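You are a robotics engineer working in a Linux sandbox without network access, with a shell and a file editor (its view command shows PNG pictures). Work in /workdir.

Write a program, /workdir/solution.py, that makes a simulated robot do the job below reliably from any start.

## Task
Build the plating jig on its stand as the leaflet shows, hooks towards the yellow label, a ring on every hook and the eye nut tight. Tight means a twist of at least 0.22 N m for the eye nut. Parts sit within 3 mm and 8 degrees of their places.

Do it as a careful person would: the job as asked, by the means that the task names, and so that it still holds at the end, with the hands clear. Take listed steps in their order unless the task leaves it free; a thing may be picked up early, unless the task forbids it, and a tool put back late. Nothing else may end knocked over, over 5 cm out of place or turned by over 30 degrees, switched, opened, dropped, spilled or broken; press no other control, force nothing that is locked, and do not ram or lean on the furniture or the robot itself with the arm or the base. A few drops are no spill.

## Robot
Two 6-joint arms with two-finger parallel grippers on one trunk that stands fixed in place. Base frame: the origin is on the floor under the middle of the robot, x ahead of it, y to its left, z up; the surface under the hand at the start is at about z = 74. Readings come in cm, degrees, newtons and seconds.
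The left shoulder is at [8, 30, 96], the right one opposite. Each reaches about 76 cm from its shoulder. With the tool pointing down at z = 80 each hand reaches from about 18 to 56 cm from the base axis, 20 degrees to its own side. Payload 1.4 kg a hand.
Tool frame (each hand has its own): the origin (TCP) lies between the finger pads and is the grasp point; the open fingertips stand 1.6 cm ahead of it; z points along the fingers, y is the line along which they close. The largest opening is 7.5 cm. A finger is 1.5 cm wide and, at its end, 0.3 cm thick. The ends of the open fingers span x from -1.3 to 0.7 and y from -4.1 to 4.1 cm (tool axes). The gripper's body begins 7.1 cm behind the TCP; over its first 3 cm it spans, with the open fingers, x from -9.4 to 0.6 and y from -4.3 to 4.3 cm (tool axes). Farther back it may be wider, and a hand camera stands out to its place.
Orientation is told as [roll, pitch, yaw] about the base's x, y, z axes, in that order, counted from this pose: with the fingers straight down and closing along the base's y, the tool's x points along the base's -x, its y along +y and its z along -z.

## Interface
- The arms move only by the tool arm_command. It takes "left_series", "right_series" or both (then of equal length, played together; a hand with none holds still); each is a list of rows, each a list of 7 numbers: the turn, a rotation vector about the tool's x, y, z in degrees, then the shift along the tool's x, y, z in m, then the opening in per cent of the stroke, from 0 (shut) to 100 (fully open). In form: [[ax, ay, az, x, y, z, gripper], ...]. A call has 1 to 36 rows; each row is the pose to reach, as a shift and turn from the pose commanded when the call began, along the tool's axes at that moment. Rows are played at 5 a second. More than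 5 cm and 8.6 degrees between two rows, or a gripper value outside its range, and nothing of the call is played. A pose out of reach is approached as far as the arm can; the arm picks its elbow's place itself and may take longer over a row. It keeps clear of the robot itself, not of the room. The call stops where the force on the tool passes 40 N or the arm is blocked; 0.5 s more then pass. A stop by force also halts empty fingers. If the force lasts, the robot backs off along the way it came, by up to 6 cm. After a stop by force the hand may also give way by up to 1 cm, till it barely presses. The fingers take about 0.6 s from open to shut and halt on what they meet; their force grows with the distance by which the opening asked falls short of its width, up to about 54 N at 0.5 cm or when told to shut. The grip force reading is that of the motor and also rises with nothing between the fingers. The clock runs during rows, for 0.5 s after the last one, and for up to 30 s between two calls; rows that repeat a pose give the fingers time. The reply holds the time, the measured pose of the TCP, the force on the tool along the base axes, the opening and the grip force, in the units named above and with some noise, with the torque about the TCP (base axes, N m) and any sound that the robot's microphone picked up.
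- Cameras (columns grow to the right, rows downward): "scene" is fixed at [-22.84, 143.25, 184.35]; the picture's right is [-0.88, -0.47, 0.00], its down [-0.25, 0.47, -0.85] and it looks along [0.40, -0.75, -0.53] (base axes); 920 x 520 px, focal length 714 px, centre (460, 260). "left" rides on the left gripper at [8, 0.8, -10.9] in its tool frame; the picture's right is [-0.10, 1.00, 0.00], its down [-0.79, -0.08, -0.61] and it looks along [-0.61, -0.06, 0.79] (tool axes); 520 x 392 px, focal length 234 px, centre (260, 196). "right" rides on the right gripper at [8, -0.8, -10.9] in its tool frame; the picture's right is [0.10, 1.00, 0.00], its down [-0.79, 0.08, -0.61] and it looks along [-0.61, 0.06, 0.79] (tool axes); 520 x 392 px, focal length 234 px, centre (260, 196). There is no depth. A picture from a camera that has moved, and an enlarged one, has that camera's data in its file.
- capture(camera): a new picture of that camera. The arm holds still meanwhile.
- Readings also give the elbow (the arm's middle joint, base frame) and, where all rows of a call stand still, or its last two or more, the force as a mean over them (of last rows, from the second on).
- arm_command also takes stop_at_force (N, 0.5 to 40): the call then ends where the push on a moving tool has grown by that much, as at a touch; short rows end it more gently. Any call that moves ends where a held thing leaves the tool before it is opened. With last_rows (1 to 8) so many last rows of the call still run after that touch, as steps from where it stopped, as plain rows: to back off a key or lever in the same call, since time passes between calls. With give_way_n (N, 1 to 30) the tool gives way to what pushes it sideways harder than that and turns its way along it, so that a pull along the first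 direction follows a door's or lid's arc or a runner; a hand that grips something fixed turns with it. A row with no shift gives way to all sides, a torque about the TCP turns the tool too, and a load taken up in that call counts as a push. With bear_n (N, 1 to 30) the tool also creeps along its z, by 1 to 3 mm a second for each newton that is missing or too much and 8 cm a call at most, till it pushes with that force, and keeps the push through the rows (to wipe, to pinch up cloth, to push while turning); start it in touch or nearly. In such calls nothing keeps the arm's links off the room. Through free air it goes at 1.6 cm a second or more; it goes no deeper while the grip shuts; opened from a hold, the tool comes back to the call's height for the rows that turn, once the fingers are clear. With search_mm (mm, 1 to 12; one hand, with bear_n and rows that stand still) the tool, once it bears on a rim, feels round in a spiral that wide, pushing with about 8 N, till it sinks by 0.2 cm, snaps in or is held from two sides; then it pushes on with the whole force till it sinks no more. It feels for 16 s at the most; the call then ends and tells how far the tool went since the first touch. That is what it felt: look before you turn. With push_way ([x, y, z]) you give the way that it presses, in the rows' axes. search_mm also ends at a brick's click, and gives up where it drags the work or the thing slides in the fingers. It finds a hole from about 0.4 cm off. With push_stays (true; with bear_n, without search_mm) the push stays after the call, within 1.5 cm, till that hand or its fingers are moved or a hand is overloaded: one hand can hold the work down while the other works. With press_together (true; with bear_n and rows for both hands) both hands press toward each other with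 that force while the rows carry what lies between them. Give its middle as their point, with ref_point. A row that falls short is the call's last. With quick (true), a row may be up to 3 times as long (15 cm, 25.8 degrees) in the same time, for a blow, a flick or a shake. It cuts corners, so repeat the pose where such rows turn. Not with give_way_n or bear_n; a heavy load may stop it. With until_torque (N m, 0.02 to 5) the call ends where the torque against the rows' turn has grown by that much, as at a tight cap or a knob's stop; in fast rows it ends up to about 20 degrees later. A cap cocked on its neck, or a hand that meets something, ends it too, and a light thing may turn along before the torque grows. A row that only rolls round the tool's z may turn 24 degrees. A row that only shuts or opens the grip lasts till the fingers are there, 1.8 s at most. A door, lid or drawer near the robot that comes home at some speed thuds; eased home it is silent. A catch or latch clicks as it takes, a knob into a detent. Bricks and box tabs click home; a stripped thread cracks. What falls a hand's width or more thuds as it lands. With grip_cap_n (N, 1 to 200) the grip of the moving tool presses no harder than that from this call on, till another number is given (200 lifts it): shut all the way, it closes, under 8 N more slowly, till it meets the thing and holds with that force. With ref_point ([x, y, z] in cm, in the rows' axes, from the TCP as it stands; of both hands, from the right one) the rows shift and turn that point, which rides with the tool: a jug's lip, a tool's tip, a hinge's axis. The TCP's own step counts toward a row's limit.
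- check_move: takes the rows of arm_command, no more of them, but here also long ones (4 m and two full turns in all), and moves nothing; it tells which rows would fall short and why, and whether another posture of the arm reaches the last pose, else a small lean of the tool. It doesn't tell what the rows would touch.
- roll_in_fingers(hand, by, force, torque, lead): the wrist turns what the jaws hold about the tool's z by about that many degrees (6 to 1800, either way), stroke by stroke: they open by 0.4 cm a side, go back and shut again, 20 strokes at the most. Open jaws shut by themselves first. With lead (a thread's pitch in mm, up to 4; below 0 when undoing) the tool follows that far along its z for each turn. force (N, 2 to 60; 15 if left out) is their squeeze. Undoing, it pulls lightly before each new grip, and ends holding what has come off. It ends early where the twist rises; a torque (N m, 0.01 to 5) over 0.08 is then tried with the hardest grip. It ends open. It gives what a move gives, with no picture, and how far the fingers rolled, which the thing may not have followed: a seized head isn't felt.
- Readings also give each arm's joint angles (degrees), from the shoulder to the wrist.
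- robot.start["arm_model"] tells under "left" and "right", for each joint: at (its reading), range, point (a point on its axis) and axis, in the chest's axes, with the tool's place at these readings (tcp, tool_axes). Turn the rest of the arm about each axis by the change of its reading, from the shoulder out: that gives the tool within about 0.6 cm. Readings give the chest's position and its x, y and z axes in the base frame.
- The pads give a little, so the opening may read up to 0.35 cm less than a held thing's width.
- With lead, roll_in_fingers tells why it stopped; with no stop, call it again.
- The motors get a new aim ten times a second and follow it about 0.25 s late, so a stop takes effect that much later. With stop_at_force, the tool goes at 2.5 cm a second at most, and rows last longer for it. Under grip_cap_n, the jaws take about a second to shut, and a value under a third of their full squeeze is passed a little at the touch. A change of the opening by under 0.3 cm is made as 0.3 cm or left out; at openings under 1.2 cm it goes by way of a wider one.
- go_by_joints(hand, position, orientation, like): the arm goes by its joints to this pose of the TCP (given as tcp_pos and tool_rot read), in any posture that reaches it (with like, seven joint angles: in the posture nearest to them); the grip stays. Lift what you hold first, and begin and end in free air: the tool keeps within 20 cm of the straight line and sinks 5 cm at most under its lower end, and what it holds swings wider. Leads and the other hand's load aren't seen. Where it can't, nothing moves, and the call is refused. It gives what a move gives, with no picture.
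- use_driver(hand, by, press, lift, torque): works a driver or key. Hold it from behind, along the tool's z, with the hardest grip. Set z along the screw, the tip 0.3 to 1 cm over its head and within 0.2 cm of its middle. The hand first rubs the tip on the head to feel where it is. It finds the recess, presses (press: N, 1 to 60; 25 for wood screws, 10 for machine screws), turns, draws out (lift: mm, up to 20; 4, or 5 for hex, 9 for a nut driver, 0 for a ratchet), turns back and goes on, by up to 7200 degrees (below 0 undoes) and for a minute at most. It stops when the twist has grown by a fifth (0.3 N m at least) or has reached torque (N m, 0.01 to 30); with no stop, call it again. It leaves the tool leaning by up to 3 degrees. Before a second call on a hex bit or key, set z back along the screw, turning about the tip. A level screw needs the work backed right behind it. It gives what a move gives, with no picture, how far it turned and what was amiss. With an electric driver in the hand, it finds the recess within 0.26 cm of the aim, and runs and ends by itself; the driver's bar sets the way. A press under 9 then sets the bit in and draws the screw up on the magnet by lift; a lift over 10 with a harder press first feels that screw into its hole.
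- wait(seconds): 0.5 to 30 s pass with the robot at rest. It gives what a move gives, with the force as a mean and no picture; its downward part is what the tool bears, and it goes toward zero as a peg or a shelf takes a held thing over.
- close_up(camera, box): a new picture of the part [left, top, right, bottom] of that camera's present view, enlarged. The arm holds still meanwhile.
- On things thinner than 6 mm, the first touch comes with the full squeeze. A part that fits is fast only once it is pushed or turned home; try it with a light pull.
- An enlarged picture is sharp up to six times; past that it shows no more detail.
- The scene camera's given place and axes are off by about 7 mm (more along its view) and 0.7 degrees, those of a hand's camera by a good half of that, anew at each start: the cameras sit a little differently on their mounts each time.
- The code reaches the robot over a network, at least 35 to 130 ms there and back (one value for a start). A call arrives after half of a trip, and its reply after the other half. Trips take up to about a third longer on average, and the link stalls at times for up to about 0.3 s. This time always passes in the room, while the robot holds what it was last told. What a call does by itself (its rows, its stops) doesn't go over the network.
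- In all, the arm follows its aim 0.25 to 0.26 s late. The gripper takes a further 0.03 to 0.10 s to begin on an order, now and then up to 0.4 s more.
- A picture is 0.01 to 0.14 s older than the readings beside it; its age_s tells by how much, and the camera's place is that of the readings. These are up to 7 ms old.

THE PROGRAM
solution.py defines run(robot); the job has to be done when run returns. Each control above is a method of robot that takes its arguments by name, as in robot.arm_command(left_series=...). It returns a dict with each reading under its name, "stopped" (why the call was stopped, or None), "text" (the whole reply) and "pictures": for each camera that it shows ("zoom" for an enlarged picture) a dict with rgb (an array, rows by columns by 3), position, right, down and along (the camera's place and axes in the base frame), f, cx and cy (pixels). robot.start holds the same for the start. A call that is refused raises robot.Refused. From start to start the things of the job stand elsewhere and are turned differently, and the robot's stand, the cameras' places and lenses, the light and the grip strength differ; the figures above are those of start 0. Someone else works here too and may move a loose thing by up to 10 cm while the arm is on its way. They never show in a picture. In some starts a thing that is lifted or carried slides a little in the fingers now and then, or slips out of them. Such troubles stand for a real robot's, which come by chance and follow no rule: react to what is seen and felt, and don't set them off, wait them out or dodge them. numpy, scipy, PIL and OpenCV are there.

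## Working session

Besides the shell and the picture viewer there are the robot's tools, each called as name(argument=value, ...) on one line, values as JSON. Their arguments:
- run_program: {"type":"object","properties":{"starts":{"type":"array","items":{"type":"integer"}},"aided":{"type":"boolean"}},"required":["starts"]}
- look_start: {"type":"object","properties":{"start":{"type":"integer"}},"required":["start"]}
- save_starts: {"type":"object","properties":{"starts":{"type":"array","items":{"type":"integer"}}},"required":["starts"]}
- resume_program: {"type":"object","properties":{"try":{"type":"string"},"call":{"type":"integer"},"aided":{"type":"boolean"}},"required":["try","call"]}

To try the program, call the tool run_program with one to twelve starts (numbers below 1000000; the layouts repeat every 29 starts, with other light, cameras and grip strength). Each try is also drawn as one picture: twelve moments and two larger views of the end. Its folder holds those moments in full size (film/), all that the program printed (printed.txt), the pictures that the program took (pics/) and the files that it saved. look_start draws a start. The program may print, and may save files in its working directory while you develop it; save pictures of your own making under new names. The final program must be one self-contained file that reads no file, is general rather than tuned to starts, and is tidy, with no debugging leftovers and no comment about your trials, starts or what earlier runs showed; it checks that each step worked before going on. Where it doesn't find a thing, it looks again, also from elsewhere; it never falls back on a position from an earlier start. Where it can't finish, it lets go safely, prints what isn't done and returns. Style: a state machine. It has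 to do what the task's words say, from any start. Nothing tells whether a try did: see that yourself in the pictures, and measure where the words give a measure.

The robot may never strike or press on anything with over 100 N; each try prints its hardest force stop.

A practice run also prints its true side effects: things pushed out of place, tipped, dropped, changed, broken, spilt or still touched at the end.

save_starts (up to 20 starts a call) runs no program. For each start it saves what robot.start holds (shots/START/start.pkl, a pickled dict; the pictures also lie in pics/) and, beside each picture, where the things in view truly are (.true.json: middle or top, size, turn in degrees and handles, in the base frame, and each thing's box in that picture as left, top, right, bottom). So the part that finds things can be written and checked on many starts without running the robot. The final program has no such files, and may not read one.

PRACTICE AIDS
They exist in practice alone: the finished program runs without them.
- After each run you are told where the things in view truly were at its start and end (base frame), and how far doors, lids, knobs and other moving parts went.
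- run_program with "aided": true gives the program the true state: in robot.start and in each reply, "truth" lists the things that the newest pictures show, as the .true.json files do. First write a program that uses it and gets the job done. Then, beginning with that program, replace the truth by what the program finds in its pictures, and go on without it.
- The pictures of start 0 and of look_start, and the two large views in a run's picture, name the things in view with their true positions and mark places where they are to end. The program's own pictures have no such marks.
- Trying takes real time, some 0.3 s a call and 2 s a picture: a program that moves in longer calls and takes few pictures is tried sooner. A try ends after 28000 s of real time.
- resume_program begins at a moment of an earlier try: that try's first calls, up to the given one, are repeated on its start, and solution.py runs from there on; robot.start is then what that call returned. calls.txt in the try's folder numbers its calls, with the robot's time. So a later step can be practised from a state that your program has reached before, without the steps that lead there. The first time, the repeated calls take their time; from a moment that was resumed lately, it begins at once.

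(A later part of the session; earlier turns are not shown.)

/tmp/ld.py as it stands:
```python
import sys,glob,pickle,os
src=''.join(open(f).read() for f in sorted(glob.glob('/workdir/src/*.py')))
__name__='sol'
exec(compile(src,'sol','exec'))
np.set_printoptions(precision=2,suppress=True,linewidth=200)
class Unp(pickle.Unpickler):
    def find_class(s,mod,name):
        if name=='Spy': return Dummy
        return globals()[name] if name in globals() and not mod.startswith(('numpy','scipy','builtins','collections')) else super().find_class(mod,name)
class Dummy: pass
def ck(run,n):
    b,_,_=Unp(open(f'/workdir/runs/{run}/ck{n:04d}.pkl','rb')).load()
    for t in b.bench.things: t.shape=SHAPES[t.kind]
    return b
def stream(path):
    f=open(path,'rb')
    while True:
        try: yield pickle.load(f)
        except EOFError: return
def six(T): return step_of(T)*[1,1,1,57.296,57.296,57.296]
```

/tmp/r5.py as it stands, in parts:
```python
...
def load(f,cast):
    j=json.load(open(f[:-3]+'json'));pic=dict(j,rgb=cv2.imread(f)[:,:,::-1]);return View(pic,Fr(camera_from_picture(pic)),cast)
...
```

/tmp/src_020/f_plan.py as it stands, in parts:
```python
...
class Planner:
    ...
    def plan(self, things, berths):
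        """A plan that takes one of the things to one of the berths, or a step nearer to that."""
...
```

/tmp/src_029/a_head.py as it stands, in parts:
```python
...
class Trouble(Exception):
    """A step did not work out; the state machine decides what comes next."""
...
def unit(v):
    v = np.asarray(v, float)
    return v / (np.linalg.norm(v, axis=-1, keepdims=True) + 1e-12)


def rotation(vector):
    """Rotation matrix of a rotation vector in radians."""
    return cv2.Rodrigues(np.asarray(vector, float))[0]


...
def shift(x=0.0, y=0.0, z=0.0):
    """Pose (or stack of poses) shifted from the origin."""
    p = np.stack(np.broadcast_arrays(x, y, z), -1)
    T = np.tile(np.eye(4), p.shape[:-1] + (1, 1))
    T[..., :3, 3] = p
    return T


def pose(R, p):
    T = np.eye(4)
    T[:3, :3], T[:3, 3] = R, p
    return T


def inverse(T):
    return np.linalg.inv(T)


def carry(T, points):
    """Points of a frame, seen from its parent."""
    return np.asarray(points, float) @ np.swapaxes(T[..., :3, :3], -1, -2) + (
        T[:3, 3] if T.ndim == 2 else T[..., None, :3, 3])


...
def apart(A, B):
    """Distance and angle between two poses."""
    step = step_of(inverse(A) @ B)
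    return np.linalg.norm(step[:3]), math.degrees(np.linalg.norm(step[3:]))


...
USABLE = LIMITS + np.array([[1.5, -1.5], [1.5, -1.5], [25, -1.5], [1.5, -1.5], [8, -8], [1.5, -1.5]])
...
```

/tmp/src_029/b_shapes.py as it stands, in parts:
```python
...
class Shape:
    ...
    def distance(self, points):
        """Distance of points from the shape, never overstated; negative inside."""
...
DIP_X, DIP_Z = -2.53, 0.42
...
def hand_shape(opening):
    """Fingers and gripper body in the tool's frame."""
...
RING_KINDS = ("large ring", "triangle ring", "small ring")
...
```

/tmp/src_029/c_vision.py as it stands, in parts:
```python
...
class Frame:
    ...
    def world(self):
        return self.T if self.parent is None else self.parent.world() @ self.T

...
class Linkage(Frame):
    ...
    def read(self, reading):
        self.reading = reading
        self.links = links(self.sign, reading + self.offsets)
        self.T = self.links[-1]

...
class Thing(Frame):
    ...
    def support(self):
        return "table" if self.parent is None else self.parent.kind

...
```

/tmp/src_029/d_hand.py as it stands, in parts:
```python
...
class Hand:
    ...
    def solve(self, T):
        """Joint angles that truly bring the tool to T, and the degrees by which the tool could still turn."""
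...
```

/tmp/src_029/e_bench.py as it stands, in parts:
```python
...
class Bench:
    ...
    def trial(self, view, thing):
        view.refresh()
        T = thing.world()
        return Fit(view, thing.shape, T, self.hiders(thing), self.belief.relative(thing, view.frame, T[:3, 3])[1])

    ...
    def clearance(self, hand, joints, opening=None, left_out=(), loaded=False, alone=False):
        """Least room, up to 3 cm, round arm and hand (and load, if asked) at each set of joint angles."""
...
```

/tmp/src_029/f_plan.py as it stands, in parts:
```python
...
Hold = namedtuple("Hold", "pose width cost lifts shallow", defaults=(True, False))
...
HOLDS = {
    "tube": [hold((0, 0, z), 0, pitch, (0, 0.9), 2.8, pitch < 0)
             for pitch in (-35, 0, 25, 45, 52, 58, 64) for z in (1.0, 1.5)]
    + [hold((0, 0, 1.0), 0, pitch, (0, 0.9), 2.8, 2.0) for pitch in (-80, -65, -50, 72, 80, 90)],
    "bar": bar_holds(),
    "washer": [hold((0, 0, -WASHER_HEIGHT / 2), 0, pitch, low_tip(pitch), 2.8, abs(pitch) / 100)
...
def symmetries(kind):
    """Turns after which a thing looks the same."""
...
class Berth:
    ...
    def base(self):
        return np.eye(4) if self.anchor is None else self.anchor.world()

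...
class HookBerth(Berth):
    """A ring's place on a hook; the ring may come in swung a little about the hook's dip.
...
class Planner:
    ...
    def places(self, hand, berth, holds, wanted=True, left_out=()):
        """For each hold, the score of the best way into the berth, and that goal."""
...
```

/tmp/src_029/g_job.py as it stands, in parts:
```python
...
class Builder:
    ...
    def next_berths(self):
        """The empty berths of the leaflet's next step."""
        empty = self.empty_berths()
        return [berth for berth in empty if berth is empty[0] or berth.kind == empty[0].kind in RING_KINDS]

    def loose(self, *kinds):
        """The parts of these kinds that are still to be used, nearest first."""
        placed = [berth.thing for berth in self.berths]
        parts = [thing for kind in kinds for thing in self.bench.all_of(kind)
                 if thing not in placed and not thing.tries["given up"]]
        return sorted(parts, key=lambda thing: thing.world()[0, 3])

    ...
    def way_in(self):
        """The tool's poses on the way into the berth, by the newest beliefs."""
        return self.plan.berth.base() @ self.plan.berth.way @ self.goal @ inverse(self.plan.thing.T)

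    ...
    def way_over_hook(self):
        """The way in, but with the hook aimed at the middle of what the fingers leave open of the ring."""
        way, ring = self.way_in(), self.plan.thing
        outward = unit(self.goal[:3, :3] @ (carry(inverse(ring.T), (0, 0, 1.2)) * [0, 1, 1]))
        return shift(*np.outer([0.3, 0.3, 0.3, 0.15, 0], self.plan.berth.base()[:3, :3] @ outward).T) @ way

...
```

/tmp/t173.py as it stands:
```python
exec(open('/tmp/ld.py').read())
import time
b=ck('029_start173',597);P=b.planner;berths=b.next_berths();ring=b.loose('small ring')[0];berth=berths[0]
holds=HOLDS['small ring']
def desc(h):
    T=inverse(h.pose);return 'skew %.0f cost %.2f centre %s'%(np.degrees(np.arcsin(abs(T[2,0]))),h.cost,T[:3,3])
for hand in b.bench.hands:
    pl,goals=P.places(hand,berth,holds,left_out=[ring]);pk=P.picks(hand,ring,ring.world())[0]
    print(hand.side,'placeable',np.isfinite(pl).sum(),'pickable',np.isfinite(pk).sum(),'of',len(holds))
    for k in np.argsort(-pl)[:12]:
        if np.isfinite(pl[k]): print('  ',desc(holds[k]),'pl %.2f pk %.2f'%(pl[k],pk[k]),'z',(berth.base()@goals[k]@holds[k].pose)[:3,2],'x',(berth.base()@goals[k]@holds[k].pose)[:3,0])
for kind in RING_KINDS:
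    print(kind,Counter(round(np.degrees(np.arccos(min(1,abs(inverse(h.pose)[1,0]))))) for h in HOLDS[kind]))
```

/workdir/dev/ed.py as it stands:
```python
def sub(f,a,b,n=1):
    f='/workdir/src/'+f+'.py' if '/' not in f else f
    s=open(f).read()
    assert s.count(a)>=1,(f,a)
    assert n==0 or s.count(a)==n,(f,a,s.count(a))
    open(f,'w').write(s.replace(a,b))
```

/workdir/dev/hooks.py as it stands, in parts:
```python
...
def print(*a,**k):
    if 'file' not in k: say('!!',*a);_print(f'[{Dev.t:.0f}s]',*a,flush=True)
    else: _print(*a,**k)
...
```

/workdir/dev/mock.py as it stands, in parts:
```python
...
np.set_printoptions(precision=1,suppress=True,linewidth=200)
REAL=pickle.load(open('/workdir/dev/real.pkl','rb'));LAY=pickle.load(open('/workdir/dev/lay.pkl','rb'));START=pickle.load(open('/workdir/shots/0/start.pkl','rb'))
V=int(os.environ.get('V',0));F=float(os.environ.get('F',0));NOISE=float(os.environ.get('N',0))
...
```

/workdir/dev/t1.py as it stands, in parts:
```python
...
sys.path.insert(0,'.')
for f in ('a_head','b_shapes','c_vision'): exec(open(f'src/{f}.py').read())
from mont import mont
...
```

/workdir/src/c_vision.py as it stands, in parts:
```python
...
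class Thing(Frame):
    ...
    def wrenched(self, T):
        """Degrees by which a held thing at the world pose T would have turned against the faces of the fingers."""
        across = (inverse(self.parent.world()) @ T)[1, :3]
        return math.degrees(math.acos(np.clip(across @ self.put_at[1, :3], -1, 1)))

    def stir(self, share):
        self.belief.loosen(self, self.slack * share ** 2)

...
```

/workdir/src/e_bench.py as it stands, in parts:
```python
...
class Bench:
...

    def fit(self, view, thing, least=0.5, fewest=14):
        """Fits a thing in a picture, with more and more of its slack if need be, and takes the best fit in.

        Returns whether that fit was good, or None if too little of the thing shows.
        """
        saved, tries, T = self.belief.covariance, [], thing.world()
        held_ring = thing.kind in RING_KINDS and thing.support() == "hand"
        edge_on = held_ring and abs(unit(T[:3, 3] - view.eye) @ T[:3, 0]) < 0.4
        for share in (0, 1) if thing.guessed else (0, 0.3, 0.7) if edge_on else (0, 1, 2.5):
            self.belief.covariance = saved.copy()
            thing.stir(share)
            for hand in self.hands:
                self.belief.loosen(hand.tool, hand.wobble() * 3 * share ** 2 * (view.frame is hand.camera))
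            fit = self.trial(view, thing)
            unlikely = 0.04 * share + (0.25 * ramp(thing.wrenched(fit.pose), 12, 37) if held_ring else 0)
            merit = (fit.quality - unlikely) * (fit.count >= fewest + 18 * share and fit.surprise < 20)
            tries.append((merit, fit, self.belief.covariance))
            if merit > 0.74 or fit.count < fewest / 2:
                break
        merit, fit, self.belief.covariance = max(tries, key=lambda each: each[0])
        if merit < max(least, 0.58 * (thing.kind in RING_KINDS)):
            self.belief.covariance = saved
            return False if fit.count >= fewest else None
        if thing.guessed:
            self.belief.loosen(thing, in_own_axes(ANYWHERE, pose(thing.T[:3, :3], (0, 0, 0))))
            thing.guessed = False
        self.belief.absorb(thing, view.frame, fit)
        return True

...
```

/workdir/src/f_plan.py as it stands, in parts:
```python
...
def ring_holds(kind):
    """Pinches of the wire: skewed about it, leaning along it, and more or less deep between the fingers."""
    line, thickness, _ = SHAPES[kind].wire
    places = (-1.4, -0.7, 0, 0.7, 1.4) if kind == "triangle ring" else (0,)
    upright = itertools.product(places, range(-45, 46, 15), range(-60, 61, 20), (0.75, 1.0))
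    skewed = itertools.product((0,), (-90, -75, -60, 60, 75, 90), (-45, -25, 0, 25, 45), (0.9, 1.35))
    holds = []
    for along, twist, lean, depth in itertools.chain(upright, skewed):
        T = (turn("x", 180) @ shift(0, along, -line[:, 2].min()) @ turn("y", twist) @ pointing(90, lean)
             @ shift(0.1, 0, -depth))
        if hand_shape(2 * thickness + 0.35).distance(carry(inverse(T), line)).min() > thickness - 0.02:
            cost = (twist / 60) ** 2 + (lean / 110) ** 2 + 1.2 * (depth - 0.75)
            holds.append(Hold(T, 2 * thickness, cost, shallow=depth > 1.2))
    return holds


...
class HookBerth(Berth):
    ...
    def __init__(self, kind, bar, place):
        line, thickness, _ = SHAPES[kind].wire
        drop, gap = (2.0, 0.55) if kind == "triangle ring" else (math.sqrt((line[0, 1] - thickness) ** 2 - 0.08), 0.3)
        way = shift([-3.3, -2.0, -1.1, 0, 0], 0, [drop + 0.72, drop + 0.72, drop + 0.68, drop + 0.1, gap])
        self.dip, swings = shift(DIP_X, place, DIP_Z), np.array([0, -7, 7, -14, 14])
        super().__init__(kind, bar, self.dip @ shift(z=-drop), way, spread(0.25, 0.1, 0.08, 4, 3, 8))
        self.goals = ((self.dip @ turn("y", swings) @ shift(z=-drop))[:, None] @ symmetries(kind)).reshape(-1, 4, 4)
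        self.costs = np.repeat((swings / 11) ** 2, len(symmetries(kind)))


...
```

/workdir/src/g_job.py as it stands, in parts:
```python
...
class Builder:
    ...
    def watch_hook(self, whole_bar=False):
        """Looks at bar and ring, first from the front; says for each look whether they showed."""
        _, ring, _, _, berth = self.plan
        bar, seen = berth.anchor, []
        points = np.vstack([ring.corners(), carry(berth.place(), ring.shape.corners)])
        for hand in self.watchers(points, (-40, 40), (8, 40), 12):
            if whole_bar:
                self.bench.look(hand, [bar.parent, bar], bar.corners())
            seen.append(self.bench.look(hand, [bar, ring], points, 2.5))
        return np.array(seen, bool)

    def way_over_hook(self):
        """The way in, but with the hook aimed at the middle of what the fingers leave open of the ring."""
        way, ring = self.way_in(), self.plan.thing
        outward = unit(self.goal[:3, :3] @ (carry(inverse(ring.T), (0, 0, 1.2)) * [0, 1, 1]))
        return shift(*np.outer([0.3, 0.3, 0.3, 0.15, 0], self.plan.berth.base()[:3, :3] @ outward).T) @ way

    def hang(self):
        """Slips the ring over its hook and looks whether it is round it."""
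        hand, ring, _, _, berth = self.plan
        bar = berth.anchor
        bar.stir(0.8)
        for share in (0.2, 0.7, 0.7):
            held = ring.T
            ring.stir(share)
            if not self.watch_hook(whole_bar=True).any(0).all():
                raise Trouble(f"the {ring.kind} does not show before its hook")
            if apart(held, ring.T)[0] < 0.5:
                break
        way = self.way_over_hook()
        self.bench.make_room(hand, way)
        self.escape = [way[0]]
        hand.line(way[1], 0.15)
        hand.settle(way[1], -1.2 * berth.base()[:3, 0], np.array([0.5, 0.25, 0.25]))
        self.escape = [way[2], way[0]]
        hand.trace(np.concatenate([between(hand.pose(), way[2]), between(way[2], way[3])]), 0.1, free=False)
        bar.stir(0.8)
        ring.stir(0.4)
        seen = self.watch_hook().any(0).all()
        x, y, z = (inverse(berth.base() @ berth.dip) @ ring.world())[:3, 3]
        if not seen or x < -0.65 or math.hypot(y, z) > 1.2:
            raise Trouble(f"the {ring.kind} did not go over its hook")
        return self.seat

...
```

View /workdir/v/a.png

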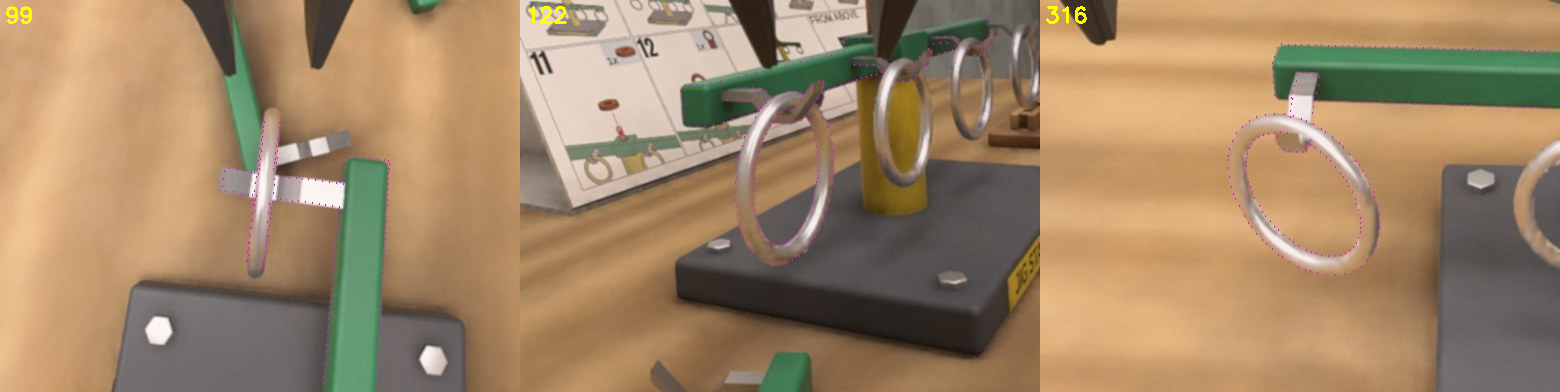

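```bash
cd /workdir && cat > /tmp/t171.py <<'EOF'
import pickle,numpy as np
def stream(p):
    f=open(p,'rb')
    while True:
        try: yield pickle.load(f)
        except Exception: return
last=None
for call,t,state,truth in stream('runs/029_start171/truths.pkl'):
    L=truth if isinstance(truth,list) else sum(truth.values(),[])
    for x in L:
        if 'large ring' in str(x.get('name','')):
            p=[v for k,v in x.items() if isinstance(v,list) and len(v)==3][0]
            if abs(p[1]-35.5)<1.5:
                k=str({a:b for a,b in x.items() if 'box' not in a and 'size' not in a})
                if k!=last: print(call,t,state,k)
                last=k
EOF
python /tmp/t171.py | cut -c1-200 | tail -24; for r in 177 174; do echo ==== $r; awk '/== put_aside/{f=1} f' runs/029_start$r/log.txt | grep -v -E 'stand (ok|NO)|bar (ok|NO)|tube (ok|NO)|== choose' | head -48 | cut -c1-170; done
```

```text
181 305.8 hang {'name': 'large ring', 'centre': [44.1, 35.7, 83.0], 'yaw': 81.0, 'tilt': 59, 'foot_top_z': [79.7, 86.4]}
186 305.8 hang {'name': 'large ring', 'centre': [44.2, 35.7, 83.0], 'yaw': 81.0, 'tilt': 59, 'foot_top_z': [79.7, 86.4]}
189 305.8 hang {'name': 'large ring', 'centre': [44.2, 35.7, 83.1], 'yaw': 81.0, 'tilt': 59, 'foot_top_z': [79.7, 86.4]}
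195 317.6 hang {'name': 'large ring', 'centre': [47.5, 35.7, 82.2], 'yaw': 94.0, 'tilt': 62, 'foot_top_z': [78.9, 85.5]}
200 324.6 check_ring {'name': 'large ring', 'centre': [47.2, 35.5, 80.2], 'yaw': 87.0, 'tilt': 61, 'foot_top_z': [76.8, 83.5]}
226 370.1 check_ring {'name': 'large ring', 'centre': [47.2, 35.5, 80.2], 'yaw': 87.0, 'tilt': 61, 'foot_top_z': [76.9, 83.5]}
251 418.3 check_ring {'name': 'large ring', 'centre': [47.2, 35.5, 80.2], 'yaw': 87.0, 'tilt': 61, 'foot_top_z': [76.8, 83.5]}
295 501.9 lift {'name': 'large ring', 'centre': [46.8, 34.5, 80.7], 'yaw': 83.0, 'tilt': 39, 'foot_top_z': [77.3, 84.1]}
297 510.1 set_down {'name': 'large ring', 'centre': [47.1, 35.5, 80.1], 'yaw': 62.0, 'tilt': 0, 'foot_top_z': [77.7, 82.6]}
771 1486.8 wind {'name': 'large ring', 'centre': [47.2, 35.5, 80.1], 'yaw': 62.0, 'tilt': 0, 'foot_top_z': [77.7, 82.6]}
==== 177
[957s c549] == put_aside cpu 114
[957s c549] == bring cpu 116
[964s c550]   mv l 17 at [45.24 21.74 80.7 ] miss [-0.13 -0.04  0.04] 0.1 F [0.0, -1.8, 2.7] w 0.35 54.9
[964s c550] == set_down cpu 117
[964s c551]   p246 l f972 small ring NO q0.39 n93 s23 [  0.79  -0.48   0.38  -3.61 -24.37 -15.26]
[967s c552]   mv l 9 at [45.31 21.72 77.74] miss [-0.01 -0.01  0.06] 0.5 F [-2.8, -0.5, 2.7] w 0.35 55.1
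[967s c552] == release cpu 117
[968s c553]   grip (1.7000000000000002, 3) 1.73 0.1
[971s c554]   mv l 9 at [42.61 22.89 80.42] miss [-0.06  0.02 -0.11] 0.1 F [1.4, -1.1, -2.9] w 1.73 0.2
[971s c554] == check cpu 117
[971s c555]   p247 l f1168 small ring NO q0.00 n2 s0 [ 2.06  3.18  0.07  0.09  0.   14.7 ]
[975s c556]   mv l 17 at [34.55 28.02 90.65] miss [ 0.06 -0.02  0.03] 0.4 F [-0.5, -1.4, -1.3] w 1.73 0.0
[975s c557]   p248 l f1168 small ring ok q0.81 n120 s13 [ -0.2    0.3   -1.14   0.     0.72 -27.3 ]
[975s c557] == start_afresh cpu 118
[975s c557] == search cpu 118
[975s c560]   p251 l f1168 small ring ok q0.78 n117 s6 [-0.82  0.54  0.65 -0.15 -0.73 -0.42]
[975s c560]   plan left small ring [ 45.48 -29.27  76.69] z [ 0.54 -0.64 -0.54] cost 0.99 w 0.4 to [52.05 12.69 96.08]
[975s c560] == reach cpu 119
[983s c561]   mv l 23 at [ 42.98 -25.9   80.54] miss [-0.07 -0.    0.01] 0.2 F [-1.7, 5.9, 2.4] w 2.43 0.2
[983s c562]   p252 l f796 rack ok q0.79 n604 s1 [ 0.02 -0.07  0.13 -0.24 -0.17  0.15]
[983s c562]   p252 l f796 small ring ok q0.87 n75 s1 [-0.12  0.01  0.06 -0.01 -5.24  0.03]
[983s c562] == grasp cpu 120
[986s c563]   mv l 5 at [ 43.85 -27.51  79.45] miss [0.04 0.11 0.01] 0.3 F [-3.7, 7.4, 1.5] w 2.43 0.0
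[986s c564]   p253 l f727 rack ok q0.76 n536 s1 [-0.03 -0.03  0.02 -0.15 -0.12  0.11]
[986s c564]   p253 l f727 small ring ok q0.89 n75 s0 [-0.03  0.04  0.05 -0.1   0.09 -0.04]
[989s c565]   mv l 9 at [ 44.55 -28.63  78.74] miss [-0.14 -0.05  0.03] 0.2 F [-3.8, 7.6, 2.7] w 2.43 0.1
[990s c566]   grip (0, 4) 0.42 55.4
[990s c566] == lift cpu 120
[992s c567]   mv l 6 at [ 44.56 -28.78  81.88] miss [-0.02 -0.09  0.1 ] 0.3 F [3.5, -6.0, -3.2] w 0.38 55.0
[992s c568]   p254 l f972 small ring ok q0.94 n71 s2 [ 0.2   0.1   0.01  0.62 -4.28  1.33]
[992s c568] == bring cpu 120
[998s c569]   mv l 19 at [48.06 10.62 99.59] miss [ 0.02 -0.15  0.4 ] 1.1 F [-0.6, -0.6, -1.4] w 0.38 54.6
[998s c569] == hang cpu 121
[998s c571]   p256 l f583 small ring ok q0.90 n41 s7 [ 0.06 -0.01  0.06  0.4  -0.84 -2.71]
[1001s c572]   mv l 12 at [49.25 10.43 99.13] miss [-0.09  0.02 -0.06] 0.1 F [-4.6, 4.9, -1.8] w 0.38 55.0
[1004s c573]   mv l 11 at [51.24 10.49 98.55] miss [-0.1  -0.08 -0.06] 0.3 F [-4.9, 4.3, -0.8] w 0.38 54.9
[1004s c574]   p257 l f653 small ring ok q0.81 n42 s4 [ 0.05 -0.02  0.16  1.64 -1.33 -3.07]
[1004s c574] == seat cpu 121
[1007s c575]   mv l 8 at [51.41 10.79 97.46] miss [0.01 0.02 0.07] 0.2 F [-3.9, 4.3, -1.1] w 0.38 54.8
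[1007s c575] == release cpu 121
[1009s c576]   grip (1.7000000000000002, 3) 1.66 0.1
[1011s c577]   mv l 9 at [ 49.54   9.19 100.61] miss [-0.04 -0.01 -0.02] 0.2 F [-3.4, 4.0, -1.4] w 1.66 0.1
[1011s c577] == check_ring cpu 121
[1015s c578]   mv r 16 at [ 34.14  -6.29 102.55] miss [ 0.06 -0.04  0.21] 0.3 F [0.2, 0.2, 2.8] w 1.76 0.1
[1015s c579]   p258 r f1168 small ring ok q0.90 n91 s1 [ 0.06 -0.04  0.05 -0.2  -2.1  -1.99]
[1015s c580]   p259 l f803 small ring ok q0.88 n69 s1 [ 0.01  0.02 -0.04  0.09 -0.63 -0.36]
[1015s c580] == rethink cpu 122
[1015s c580] == rethink cpu 123
==== 174
[1101s c619] == put_aside cpu 126
[1101s c619] == bring cpu 128
[1108s c620]   mv l 18 at [48.65 11.44 80.91] miss [-0.21 -0.38 -0.06] 0.6 F [0.8, 0.4, 1.7] w 0.34 53.5
[1108s c620] == set_down cpu 128
[1108s c621]   p254 l f848 small ring NO q0.51 n90 s11 [  0.35  -0.04   0.21  -0.09 -12.54  -3.51]
[1111s c622]   mv l 7 at [48.89 11.73 78.13] miss [ 0.05 -0.05  0.09] 0.1 F [0.9, -0.5, 0.6] w 0.34 53.8
[1111s c622] == release cpu 128
[1112s c623]   grip (1.7000000000000002, 3) 1.74 0.0
[1115s c624]   mv l 8 at [47.92 12.9  81.88] miss [ 0.03 -0.09  0.09] 0.1 F [3.5, -2.3, -0.8] w 1.74 0.0
[1115s c624] == check cpu 128
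[1115s c625]   p255 l f942 small ring NO q0.25 n143 s6 [ 0.36  0.88 -0.01  0.01  0.05 17.78]
[1118s c626]   mv l 9 at [40.56 16.85 86.22] miss [-0.01  0.   -0.03] 0.3 F [3.2, -1.4, -0.3] w 1.74 0.1
[1118s c627]   p256 l f1159 small ring NO q0.14 n153 s5 [-1.3   0.71 -0.14  0.08  0.24 -7.43]
[1120s c628]   mv l 7 at [42.56 12.14 85.59] miss [-0.05  0.   -0.  ] 0.2 F [-3.0, 2.1, 0.4] w 1.74 0.0
[1120s c629]   p257 l f1168 small ring ok q0.60 n202 s19 [ -2.4    0.16  -0.19   0.09   0.31 -24.83]
[1120s c629] == start_afresh cpu 129
[1120s c629] == search cpu 129
[1122s c630]   mv l 5 at [36.36 13.88 90.3 ] miss [-0.12  0.02  0.09] 0.1 F [2.3, -1.0, -0.1] w 1.74 0.1
[1122s c633]   p260 l f1168 small ring ok q0.98 n127 s0 [-0.13  0.05  0.09 -0.   -0.04 -0.29]
[1122s c633] == rethink cpu 130
[1122s c633] == rethink cpu 130
[1122s c633] == rethink cpu 130
[1122s c633] == start_afresh cpu 130
[1122s c633] == search cpu 130
[1122s c636]   p263 l f1159 small ring ok q0.99 n126 s0 [-0.06  0.01  0.07  0.01 -0.01 -0.32]
[1122s c636] == rethink cpu 131
[1122s c636] == rethink cpu 132
[1122s c636] == rethink cpu 132
[1122s c636] == give_up cpu 132
[1122s c636] == review cpu 132
[1128s c637]   mv l 9 at [ 51.18  22.34 101.05] miss [-0.03  0.04  0.09] 0.1 F [-1.4, -0.2, -2.5] w 1.74 0.2
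[1128s c638]   p264 l f838 small ring ok q0.90 n144 s1 [-0.22  0.09  0.08  0.21  1.87 -3.42]
[1128s c638] == review cpu 132
[1128s c638] == review cpu 132
[1128s c639]   p265 l f1168 small ring ok q0.93 n115 s0 [ 0.05  0.09  0.07  0.01 -0.26  1.92]
[1128s c639] == review cpu 133
[1131s c640]   mv l 7 at [ 46.96   9.38 102.08] miss [-0.13  0.   -0.13] 0.4 F [-4.0, -0.2, -2.0] w 1.74 0.1
[1131s c641]   p266 l f1168 small ring ok q0.96 n115 s1 [-0.06  0.    0.02 -0.04  2.71 -3.03]
[1131s c641]   plan left washer [44.72  4.56 74.25] z [ 0.01 -0.77 -0.64] cost 0.50 w 2.8 to [59.91  7.   98.66]
[1131s c641] == reach cpu 133
[1135s c642]   mv l 10 at [44.52  8.61 77.97] miss [-0.14  0.12 -0.05] 0.5 F [0.8, -0.8, 0.9] w 4.82 0.0
[1135s c643]   p267 l f1168 washer ok q1.00 n100 s0 [-0.07 -0.04 -0.01 -0.09 -0.08 -2.24]
[1135s c643] == grasp cpu 133
[1136s c644]   mv l 5 at [44.78  6.51 76.53] miss [ 0.08 -0.03  0.08] 0.4 F [-3.7, 1.3, 1.1] w 4.82 0.0
[1136s c645]   p268 l f1168 washer ok q1.00 n113 s0 [ 0.03 -0.01 -0.01 -0.09 -0.14  0.43]
[1138s c646]   mv l 5 at [44.82  5.43 75.64] miss [0.14 0.04 0.15] 0.5 F [-2.4, 1.1, 1.4] w 4.82 0.0
[1141s c647]   mv l 9 at [44.81  5.39 75.49] miss [0.13 0.   0.01] 0.2 F [-2.5, 2.5, 1.6] w 4.82 0.1
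[1143s c648]   grip (0, 4) 2.49 54.1
```

```bash
cd /workdir && cat /tmp/cov.py; grep -n "^JIG" -B1 -A4 src/*.py; grep -n "^GAPE\|^LET_GO\|GAPE, " src/d_hand.py src/a_head.py | head; grep -n "def hand_shape" -A22 src/b_shapes.py; grep -n "def load_balls" -A16 src/*.py; ls runs/029_start177/ck*; timeout 100 python /tmp/cov.py 029_start177 503 "small ring" 12
```

```text
exec(open('/tmp/ld.py').read())
import time
run,n,kind,N=sys.argv[1],int(sys.argv[2]),sys.argv[3],int(sys.argv[4]);which=int(sys.argv[5]) if len(sys.argv)>5 else -1
b=ck(run,n);P=b.planner;be=b.bench;rng=np.random.default_rng(1)
for h in be.hands: h.joints=PARKED.copy()
print('next',b.next_berths()[0].kind,'stand',be.all_of('stand')[0].world()[:2,3])
loose=[t for t in be.things if t.kind==kind and t not in [x.thing for x in b.berths]]
t=loose[0]
for o in loose[1:]: be.things.remove(o)
for o in list(be.things):
    if o.lost and o is not t: be.things.remove(o)
st=be.all_of('stand')[0].world()[:2,3];ok=0
for i in range(N):
    while 1:
        p=st+rng.uniform([-20,-20],[6,25]);T=shift(*p,TABLE)@turn('z',rng.uniform(-180,180))@resting(kind,True)[which]
        if not be.crowded(kind,T,t): break
    if i==0 and kind=='nut' and run=='027_start154': T=shift(39.1,5.5,TABLE)@turn('z',-60)@resting(kind,True)[-1]
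    t.put(None,T,spread(.3,2));t.tries.clear();seq=[];t0=time.time()
    for step in range(5):
        plan=None
        for rep in range(2):
            plan=plan or next(filter(None,P.stack_plans([t],b.empty_berths()) if kind not in RING_KINDS else P.ring_plans([t],b.next_berths())),None)
        if plan is None: seq.append('NONE');break
        if plan.berth.anchor is not None: seq.append(f'place({plan.hand.side[0]},w{plan.hold.width},c{plan.hold.cost:.1f})');ok+=1;break
        seq.append(('move' if plan.hold.lifts else 'drag')+f'({plan.hand.side[0]},{plan.berth.rest[0,3]:.0f},{plan.berth.rest[1,3]:.0f},up{plan.berth.rest[2,2]:.1f})');t.put(None,plan.berth.rest,spread(.3,2));t.tries['moved']+=1
    print((T[:2,3]-st).round(),f'{azimuth_of(T[:,2]):.0f}',*seq,f'{time.time()-t0:.0f}s',flush=True)
print(ok,'of',N)
src/b_shapes.py-175-POST = Shape(SHAPES["stand"].pieces[1:])
src/b_shapes.py:176:JIG = Shape([(block((-6, 2.5), (-14.5, 14.5), (0, 25.5)), "unknown")])
src/b_shapes.py-177-CAMERA = Shape([(block((7, 10.5), (-2.5, 2.5), (-13.6, -10.2)), "robot"),
src/b_shapes.py-178-                (block((0, 7), (-1, 1), (-13, -11)), "robot")])
src/b_shapes.py-179-TRUNK = Shape([(block((-20, 12), (-47, 47), (-22, -9)), "robot"), (block((-20, 10), (-47, 47), (-9, -4)), "robot"),
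src/b_shapes.py-180-               (block((-20, -4), (-6, 6), (-4, 70)), "robot")])
src/d_hand.py:5:STROKE, GAPE, LET_GO = 7.5, 2.0, 1.3
137:def hand_shape(opening):
138-    """Fingers and gripper body in the tool's frame."""
139-    pieces = [(block((-9.4, 0.6), (-4.5, 4.5), (-9.0, -7.1)), "gripper"),
140-              (drum(3.0, -19.0, -9.0, 8) - [HAND_OFFSET, 0, 0], "gripper")]
141-    stations = ((1.6, -0.55, 0.0, 0.22), (-1.5, -3.3, 0.0, 0.72), (-5.7, -7.0, 0.35, 2.7))
142-    for sign in (1, -1):
143-        for pair, paint in ((stations[:2], "finger"), (stations[1:], "gripper")):
144-            pieces.append((np.array([(x, sign * (opening / 2 + y), z) for z, back, inner, outer in pair
145-                                     for x in (back, 0.62) for y in (inner, outer)]), paint))
146-        pieces.append((block((-9.4, 0.62), sign * (opening / 2 + np.array([0.35, 2.7])), (-7.1, -5.7)), "gripper"))
147-    return Shape(pieces, slim=0.6)
148-
149-
150-SHAPES = {
151-    "stand": Shape([(block((-6, 6), (-8.5, 8.5), (0, PLATE_TOP)), "grey"),
152-                    (np.vstack([block((-0.6, 0.6), (-0.6, 0.6), (PLATE_TOP, POST_TOP)),
153-                                block((-0.4, 0.4), (-0.4, 0.4), (STUD_FOOT,))]), "copper"),
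154-                    (np.vstack([drum(0.36, STUD_FOOT, STUD_TOP - 0.2, 16), circle(0.31, 16, STUD_TOP)]), "copper")],
155-                   slim=0.6),
156-    "rack": Shape(rack_pieces(), slim=0.2, rough=0.04),
157-    "leaflet": Shape([(carry(turn("y", 30), block((0, 0.2), (-21, 21), (0, 30.7))), "paper")], slim=3.0, rough=0.3),
158-    "tube": Shape([(drum(1.4, -TUBE_LENGTH / 2, TUBE_LENGTH / 2), "yellow")], slim=1.0),
159-    "bar": Shape(bar_pieces(), slim=0.5),
src/b_shapes.py:205:def load_balls(kind):
src/b_shapes.py-206-    """Balls that fill a carried thing, in its own frame."""
src/b_shapes.py-207-    if kind == "bar":
src/b_shapes.py-208-        balls = [(0, y, 0.75, 0.7) for y in np.linspace(-12.4, 12.4, 19)] + [(0, 0, 0.8, 0.8)]
src/b_shapes.py-209-        balls += [(x, y, 0.7, 0.65) for y in HOOK_PLACES for x in (-1.8, -3.1)]
src/b_shapes.py-210-    elif kind == "tube":
src/b_shapes.py-211-        balls = [(0, 0, z, 1.4) for z in (-1.6, 0, 1.6)]
src/b_shapes.py-212-    elif kind == "nut":
src/b_shapes.py-213-        balls = [(0, 0, 1.1, 1.15)] + [(*point, 0.45) for point in SHAPES[kind].wire[0][::4]]
src/b_shapes.py-214-    elif kind == "washer":
src/b_shapes.py-215-        balls = [(*point, 0.25) for point in circle(1.15, 8)]
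src/b_shapes.py-216-    else:
src/b_shapes.py-217-        balls = [(*point, SHAPES[kind].wire[1]) for point in SHAPES[kind].wire[0][::3]]
src/b_shapes.py-218-    return np.c_[balls, np.zeros((len(balls), 2))]
runs/029_start177/ck0063.pkl
runs/029_start177/ck0088.pkl
runs/029_start177/ck0113.pkl
runs/029_start177/ck0137.pkl
runs/029_start177/ck0164.pkl
runs/029_start177/ck0188.pkl
runs/029_start177/ck0212.pkl
runs/029_start177/ck0214.pkl
runs/029_start177/ck0215.pkl
runs/029_start177/ck0217.pkl
runs/029_start177/ck0220.pkl
runs/029_start177/ck0244.pkl
runs/029_start177/ck0258.pkl
runs/029_start177/ck0282.pkl
runs/029_start177/ck0308.pkl
runs/029_start177/ck0333.pkl
runs/029_start177/ck0358.pkl
runs/029_start177/ck0383.pkl
runs/029_start177/ck0385.pkl
runs/029_start177/ck0387.pkl
runs/029_start177/ck0390.pkl
runs/029_start177/ck0392.pkl
runs/029_start177/ck0415.pkl
runs/029_start177/ck0430.pkl
runs/029_start177/ck0450.pkl
runs/029_start177/ck0473.pkl
runs/029_start177/ck0475.pkl
runs/029_start177/ck0503.pkl
runs/029_start177/ck0557.pkl
runs/029_start177/ck0560.pkl
runs/029_start177/ck0580.pkl
runs/029_start177/ck0585.pkl
runs/029_start177/ck0588.pkl
runs/029_start177/ck0590.pkl
runs/029_start177/ck0592.pkl
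runs/029_start177/ck0594.pkl
runs/029_start177/ck0613.pkl
runs/029_start177/ck0638.pkl
runs/029_start177/ck0714.pkl
runs/029_start177/ck0733.pkl
next small ring stand [54.25  8.66]
[-7. 23.] -128 NONE 0s
[-19.  14.] 14 NONE 0s
[-11.  15.] -71 NONE 0s
[ -8. -14.] -35 NONE 0s
[-15.  -8.] 90 NONE 0s
[-13.   2.] 173 NONE 0s
[ 5. 13.] 15 NONE 0s
[-13. -13.] 169 NONE 0s
[ -7. -15.] 44 NONE 0s
[-19.   4.] -15 NONE 0s
[-18.   9.] 127 NONE 0s
[-16.  17.] 66 NONE 0s
0 of 12
```

```bash
cd /workdir && cat > /tmp/e1.py <<'EOF'
import sys;sys.path.insert(0,'/workdir/dev')
from ed import sub
# holds
sub('f_plan','''    """Pinches of the wire: skewed about it, leaning along it, and more or less deep between the fingers."""
''','''    """Pinches of the wire: skewed about it, leaning along it, and more or less deep between the fingers.

    A small ring is curved so much that it turns flat in a skewed pinch, which therefore costs more.
    """
''')
sub('f_plan','''        if hand_shape(2 * thickness + 0.35).distance(carry(inverse(T), line)).min() > thickness - 0.02:
            cost = (twist / 60) ** 2 + (lean / 110) ** 2 + 1.2 * (depth - 0.75)
            holds.append(Hold(T, 2 * thickness, cost, shallow=depth > 1.2))
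''','''        fingers = hand_shape(2 * thickness + (0.6 if abs(twist) == 90 else 0.35))
        if fingers.distance(carry(inverse(T), line)).min() > thickness - 0.02:
            cost = (twist / 60) ** 2 + (lean / 110) ** 2 + 1.2 * (depth - 0.75)
            cost += 2.0 * (kind == "small ring" and abs(twist) >= 45)
            holds.append(Hold(T, 2 * thickness, cost, shallow=depth > 1.2))
''')
# swings
sub('f_plan','''        self.dip, swings = shift(DIP_X, place, DIP_Z), np.array([0, -7, 7, -14, 14])
''','''        self.dip = shift(DIP_X, place, DIP_Z)
        swings = np.array([0, -7, 7, -14, 14] + [-21, -28, -35] * (kind == "small ring"))
''')
sub('f_plan','''        self.costs = np.repeat((swings / 11) ** 2, len(symmetries(kind)))
''','''        self.costs = np.repeat(np.minimum((swings / 11) ** 2, 0.6 + np.abs(swings) / 14), len(symmetries(kind)))
''')
sub('g_job','''        way, ring = self.way_in(), self.plan.thing
        outward = unit(self.goal[:3, :3] @ (carry(inverse(ring.T), (0, 0, 1.2)) * [0, 1, 1]))
        return shift(*np.outer([0.3, 0.3, 0.3, 0.15, 0], self.plan.berth.base()[:3, :3] @ outward).T) @ way
''','''        _, ring, _, _, berth = self.plan
        outward = unit(self.goal[:3, :3] @ (carry(inverse(ring.T), (0, 0, 1.2)) * [0, 1, 1]))
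        unswung = np.minimum(berth.rest - self.goal, 0)[:3, 3] * (ring.kind == "small ring")
        moves = np.outer([0.3, 0.3, 0.3, 0.15, 0], outward) + np.outer([0.5, 1, 1, 0.6, 0], unswung)
        return shift(*berth.base()[:3, :3] @ moves.T) @ self.way_in()
''')
# straightening
sub('c_vision','''    def stir(self, share):
''','''    def flattened(self):
        """Stages of the turn about its wire by which a ring that is pinched on a skew may lie flat on the pads."""
        line, axis = carry(self.T, self.shape.wire[0]), self.T[:3, 0] * math.copysign(1, self.T[1, 0])
        pivot, skew = line[np.linalg.norm(line - [0, 0, 0.9], axis=1).argmin()], math.acos(min(axis[1], 1))
        shares = (0.5, 1) if 0.5 < skew < 1.2 else (1,) if 0.2 < skew <= 0.5 else ()
        turns = [rotation(share * skew * unit(np.cross(axis, [0, 1, 0]))) for share in shares]
        return [shift(*pivot) @ pose(R, (0, 0, 0)) @ shift(*-pivot) @ self.T for R in turns]

    def stir(self, share):
''')
sub('e_bench','''    def fit(self, view, thing, least=0.5, fewest=14):
''','''    def follow_ring(self, view, ring):
        """Takes a held ring to have turned towards flat between the fingers, if a picture clearly shows it so."""
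        stages, merits = [ring.T] + ring.flattened(), []
        for ring.T in stages * (len(stages) > 1):
            fit = self.trial(view, ring)
            merits.append(fit.quality * (fit.count >= 24 and fit.surprise < 20))
        ring.T = stages[0]
        if merits and max(merits) > max(merits[0] + 0.08, 0.66):
            ring.T = ring.put_at = stages[np.argmax(merits)]

    def fit(self, view, thing, least=0.5, fewest=14):
''')
sub('e_bench','''        saved, tries, T = self.belief.covariance, [], thing.world()
        held_ring = thing.kind in RING_KINDS and thing.support() == "hand"
''','''        held_ring = thing.kind in RING_KINDS and thing.support() == "hand"
        if held_ring:
            self.follow_ring(view, thing)
        saved, tries, T = self.belief.covariance, [], thing.world()
''')
sub('c_vision','''        """Degrees by which a held thing at the world pose T would have turned against the faces of the fingers."""
        across = (inverse(self.parent.world()) @ T)[1, :3]
        return math.degrees(math.acos(np.clip(across @ self.put_at[1, :3], -1, 1)))
''','''        """Degrees by which a held ring at the world pose T would have turned against the faces of the fingers."""
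        across = (inverse(self.parent.world()) @ T)[1, :3]
        return math.degrees(math.acos(min(max(across @ self.put_at[1, :3], abs(across[0])), 1)))
''')
sub('g_job','''        bar = berth.anchor
        bar.stir(0.8)
        for share in (0.2, 0.7, 0.7):
''','''        bar, brought = berth.anchor, ring.T
        bar.stir(0.8)
        for share in (0.2, 0.7, 0.7):
''')
sub('g_job','''            if apart(held, ring.T)[0] < 0.5:
                break
        way = self.way_over_hook()
''','''            if apart(brought, ring.T)[1] > 18:
                raise Trouble(f"the {ring.kind} has turned between the fingers")
            if apart(held, ring.T)[0] < 0.5:
                break
        way = self.way_over_hook()
''')
EOF
python /tmp/e1.py; grep -n "def rotation\b" -A3 src/a_head.py; grep -n "def shift" -A8 src/a_head.py; python /tmp/t173.py; for k in "small ring"; do timeout 100 python /tmp/cov.py 029_start177 503 "$k" 14; done;  timeout 100 python /tmp/cov.py 029_start177 188 "large ring" 8;  timeout 100 python /tmp/cov.py 029_start177 333 "triangle ring" 8
```

```text
39:def rotation(vector):
40-    """Rotation matrix of a rotation vector in radians."""
41-    return cv2.Rodrigues(np.asarray(vector, float))[0]
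42-
65:def shift(x=0.0, y=0.0, z=0.0):
66-    """Pose (or stack of poses) shifted from the origin."""
67-    p = np.stack(np.broadcast_arrays(x, y, z), -1)
68-    T = np.tile(np.eye(4), p.shape[:-1] + (1, 1))
69-    T[..., :3, 3] = p
70-    return T
71-
72-
73-def pose(R, p):
left placeable 8 pickable 47 of 68
   skew 90 cost 4.97 centre [-0.1  -1.5   1.35] pl 15.41 pk -inf z [ 0.99 -0.03 -0.15] x [-0.03 -1.    0.  ]
   skew 90 cost 4.97 centre [-0.1   1.5   1.35] pl 15.17 pk -inf z [ 0.99 -0.03 -0.15] x [ 0.03  1.   -0.  ]
   skew 65 cost 5.02 centre [-0.1  -1.5   1.35] pl 14.90 pk -inf z [ 0.91  0.39 -0.14] x [ 0.39 -0.92 -0.06]
   skew 75 cost 4.28 centre [-0.1   1.45  1.74] pl 14.88 pk -inf z [ 0.98  0.19 -0.02] x [-0.11  0.5  -0.86]
   skew 75 cost 4.28 centre [-0.1  -1.45  1.74] pl 14.86 pk -inf z [ 0.97 -0.25 -0.02] x [-0.14 -0.5  -0.86]
   skew 60 cost 3.72 centre [-0.1  1.3  2.1] pl 14.68 pk -inf z [ 0.88  0.47 -0.02] x [-0.03 -0.   -1.  ]
   skew 65 cost 5.02 centre [-0.1   1.5   1.35] pl 14.64 pk -inf z [ 0.9  -0.44 -0.03] x [ 0.41  0.86 -0.3 ]
   skew 33 cost 2.99 centre [0.58 1.06 1.81] pl 13.81 pk -inf z [ 0.58 -0.56 -0.59] x [ 0.37 -0.47  0.81]
right placeable 0 pickable 40 of 68
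large ring Counter({15: 22, 30: 18, 0: 14, 90: 10, 75: 6, 60: 6, 45: 4})
triangle ring Counter({15: 116, 30: 80, 0: 70, 45: 56, 90: 14, 75: 14, 60: 14})
small ring Counter({15: 24, 30: 14, 0: 14, 90: 6, 45: 4, 60: 4, 75: 2})
next small ring stand [54.25  8.66]
[-7. 23.] -128 place(l,w0.4,c5.0) 0s
[-19.  14.] 14 place(l,w0.4,c5.0) 0s
[-11.  15.] -71 place(l,w0.4,c5.0) 0s
[ -8. -14.] -35 place(r,w0.4,c5.0) 0s
[-15.  -8.] 90 place(r,w0.4,c5.0) 1s
[-13.   2.] 173 place(l,w0.4,c5.0) 0s
[ 5. 13.] 15 NONE 0s
[-13. -13.] 169 place(r,w0.4,c5.0) 1s
[ -7. -15.] 44 NONE 1s
[-19.   4.] -15 place(l,w0.4,c5.0) 1s
[-18.   9.] 127 place(l,w0.4,c5.0) 0s
[-16.  17.] 66 place(l,w0.4,c5.0) 0s
[  0. -11.] 109 NONE 1s
[-15. -16.] 128 place(r,w0.4,c5.0) 1s
11 of 14
next large ring stand [54.36  8.73]
[-7. 23.] -128 place(l,w0.49,c3.0) 0s
[-19.  14.] 14 place(l,w0.49,c3.0) 0s
[-11.  15.] -71 place(l,w0.49,c3.0) 0s
[ -8. -14.] -35 place(r,w0.49,c3.0) 0s
[-15.  -8.] 90 place(r,w0.49,c3.0) 0s
[-13.   2.] 173 place(l,w0.49,c3.0) 0s
[ 5. 13.] 15 place(l,w0.49,c3.0) 0s
[ -7. -15.] 44 place(r,w0.49,c3.0) 0s
8 of 8
next triangle ring stand [54.18  8.83]
[-7. 23.] -128 place(l,w0.41,c3.0) 0s
[-19.  14.] 14 place(l,w0.41,c3.0) 0s
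[-11.  15.] -71 place(l,w0.41,c3.0) 0s
[ -8. -14.] -35 place(r,w0.41,c3.0) 0s
[-15.  -8.] 90 place(l,w0.41,c3.0) 0s
[-13.   2.] 173 place(l,w0.41,c3.0) 0s
[ 5. 13.] 15 place(l,w0.41,c3.0) 0s
[-13. -13.] 169 place(r,w0.41,c3.0) 0s
8 of 8
```

```bash
cd /workdir && cat > /tmp/t173b.py <<'EOF'
exec(open('/tmp/ld.py').read())
b=ck('029_start173',597);P=b.planner;old=b.next_berths()[0];ring=b.loose('small ring')[0]
berth=HookBerth('small ring',old.anchor,old.rest[1,3])
holds=HOLDS['small ring'];hand=b.bench.hands[0]
sk=np.array([np.degrees(np.arccos(min(1,abs(inverse(h.pose)[1,0])))) for h in holds])
pl,goals=P.places(hand,berth,holds,left_out=[ring])
for k in np.argsort(-pl)[:30]:
    if np.isfinite(pl[k]): print('  skew %.0f cost %.2f'%(sk[k],holds[k].cost),'pl %.2f'%pl[k],'z',(berth.base()@goals[k]@holds[k].pose)[:3,2],'goal dx',(goals[k]-berth.rest)[:3,3])
print(USABLE)
for s in range(8):
    G=berth.goals[48*s:48*s+48];H=np.array([h.pose for h,x in zip(holds,sk) if x<20])
    g=(G@H[:,None]).reshape(-1,4,4);T=berth.base()@berth.way[-1]@g
    J,sp=hand.solve(T);ok=sp>3
    room=b.bench.clearance(hand,J[ok],np.full(ok.sum(),1.7),[ring],alone=True) if ok.any() else np.array([-9])
    print(s,'reach',ok.sum(),'room',np.sort(room)[-3:])
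EOF
python /tmp/t173b.py
```

```text
  skew 90 cost 4.97 pl 15.41 z [ 0.99 -0.03 -0.15] goal dx [-0.15  0.    0.01]
  skew 90 cost 4.97 pl 15.17 z [ 0.99 -0.03 -0.15] goal dx [-0.15  0.    0.01]
  skew 75 cost 4.28 pl 14.88 z [ 0.98  0.19 -0.02] goal dx [-0.15  0.    0.01]
  skew 60 cost 3.72 pl 14.68 z [ 0.88  0.47 -0.02] goal dx [0. 0. 0.]
  skew 90 cost 5.02 pl 14.67 z [ 0.89  0.38 -0.24] goal dx [-0.15  0.    0.01]
  skew 75 cost 4.28 pl 14.66 z [ 0.98 -0.21  0.04] goal dx [-0.15  0.    0.01]
  skew 90 cost 5.02 pl 14.64 z [ 0.9  -0.44 -0.03] goal dx [-0.15  0.    0.01]
  skew 90 cost 4.48 pl 13.83 z [ 0.9  -0.44 -0.03] goal dx [-0.15  0.    0.01]
  skew 45 cost 2.99 pl 13.81 z [ 0.58 -0.56 -0.59] goal dx [0.15 0.   0.01]
[[-146.5  171.5]
 [ -86.5  116.5]
 [  27.   173.5]
 [ -86.5   86.5]
 [  10.   170. ]
 [-116.5  116.5]]
0 reach 213 room [0.05 0.06 0.1 ]
1 reach 270 room [0.07 0.08 0.1 ]
2 reach 156 room [-0.    0.03  0.06]
3 reach 345 room [0.32 0.34 0.4 ]
4 reach 92 room [-0.04  0.01  0.03]
5 reach 408 room [0.32 0.37 0.38]
6 reach 443 room [0.37 0.37 0.37]
7 reach 456 room [0.29 0.32 0.33]
```

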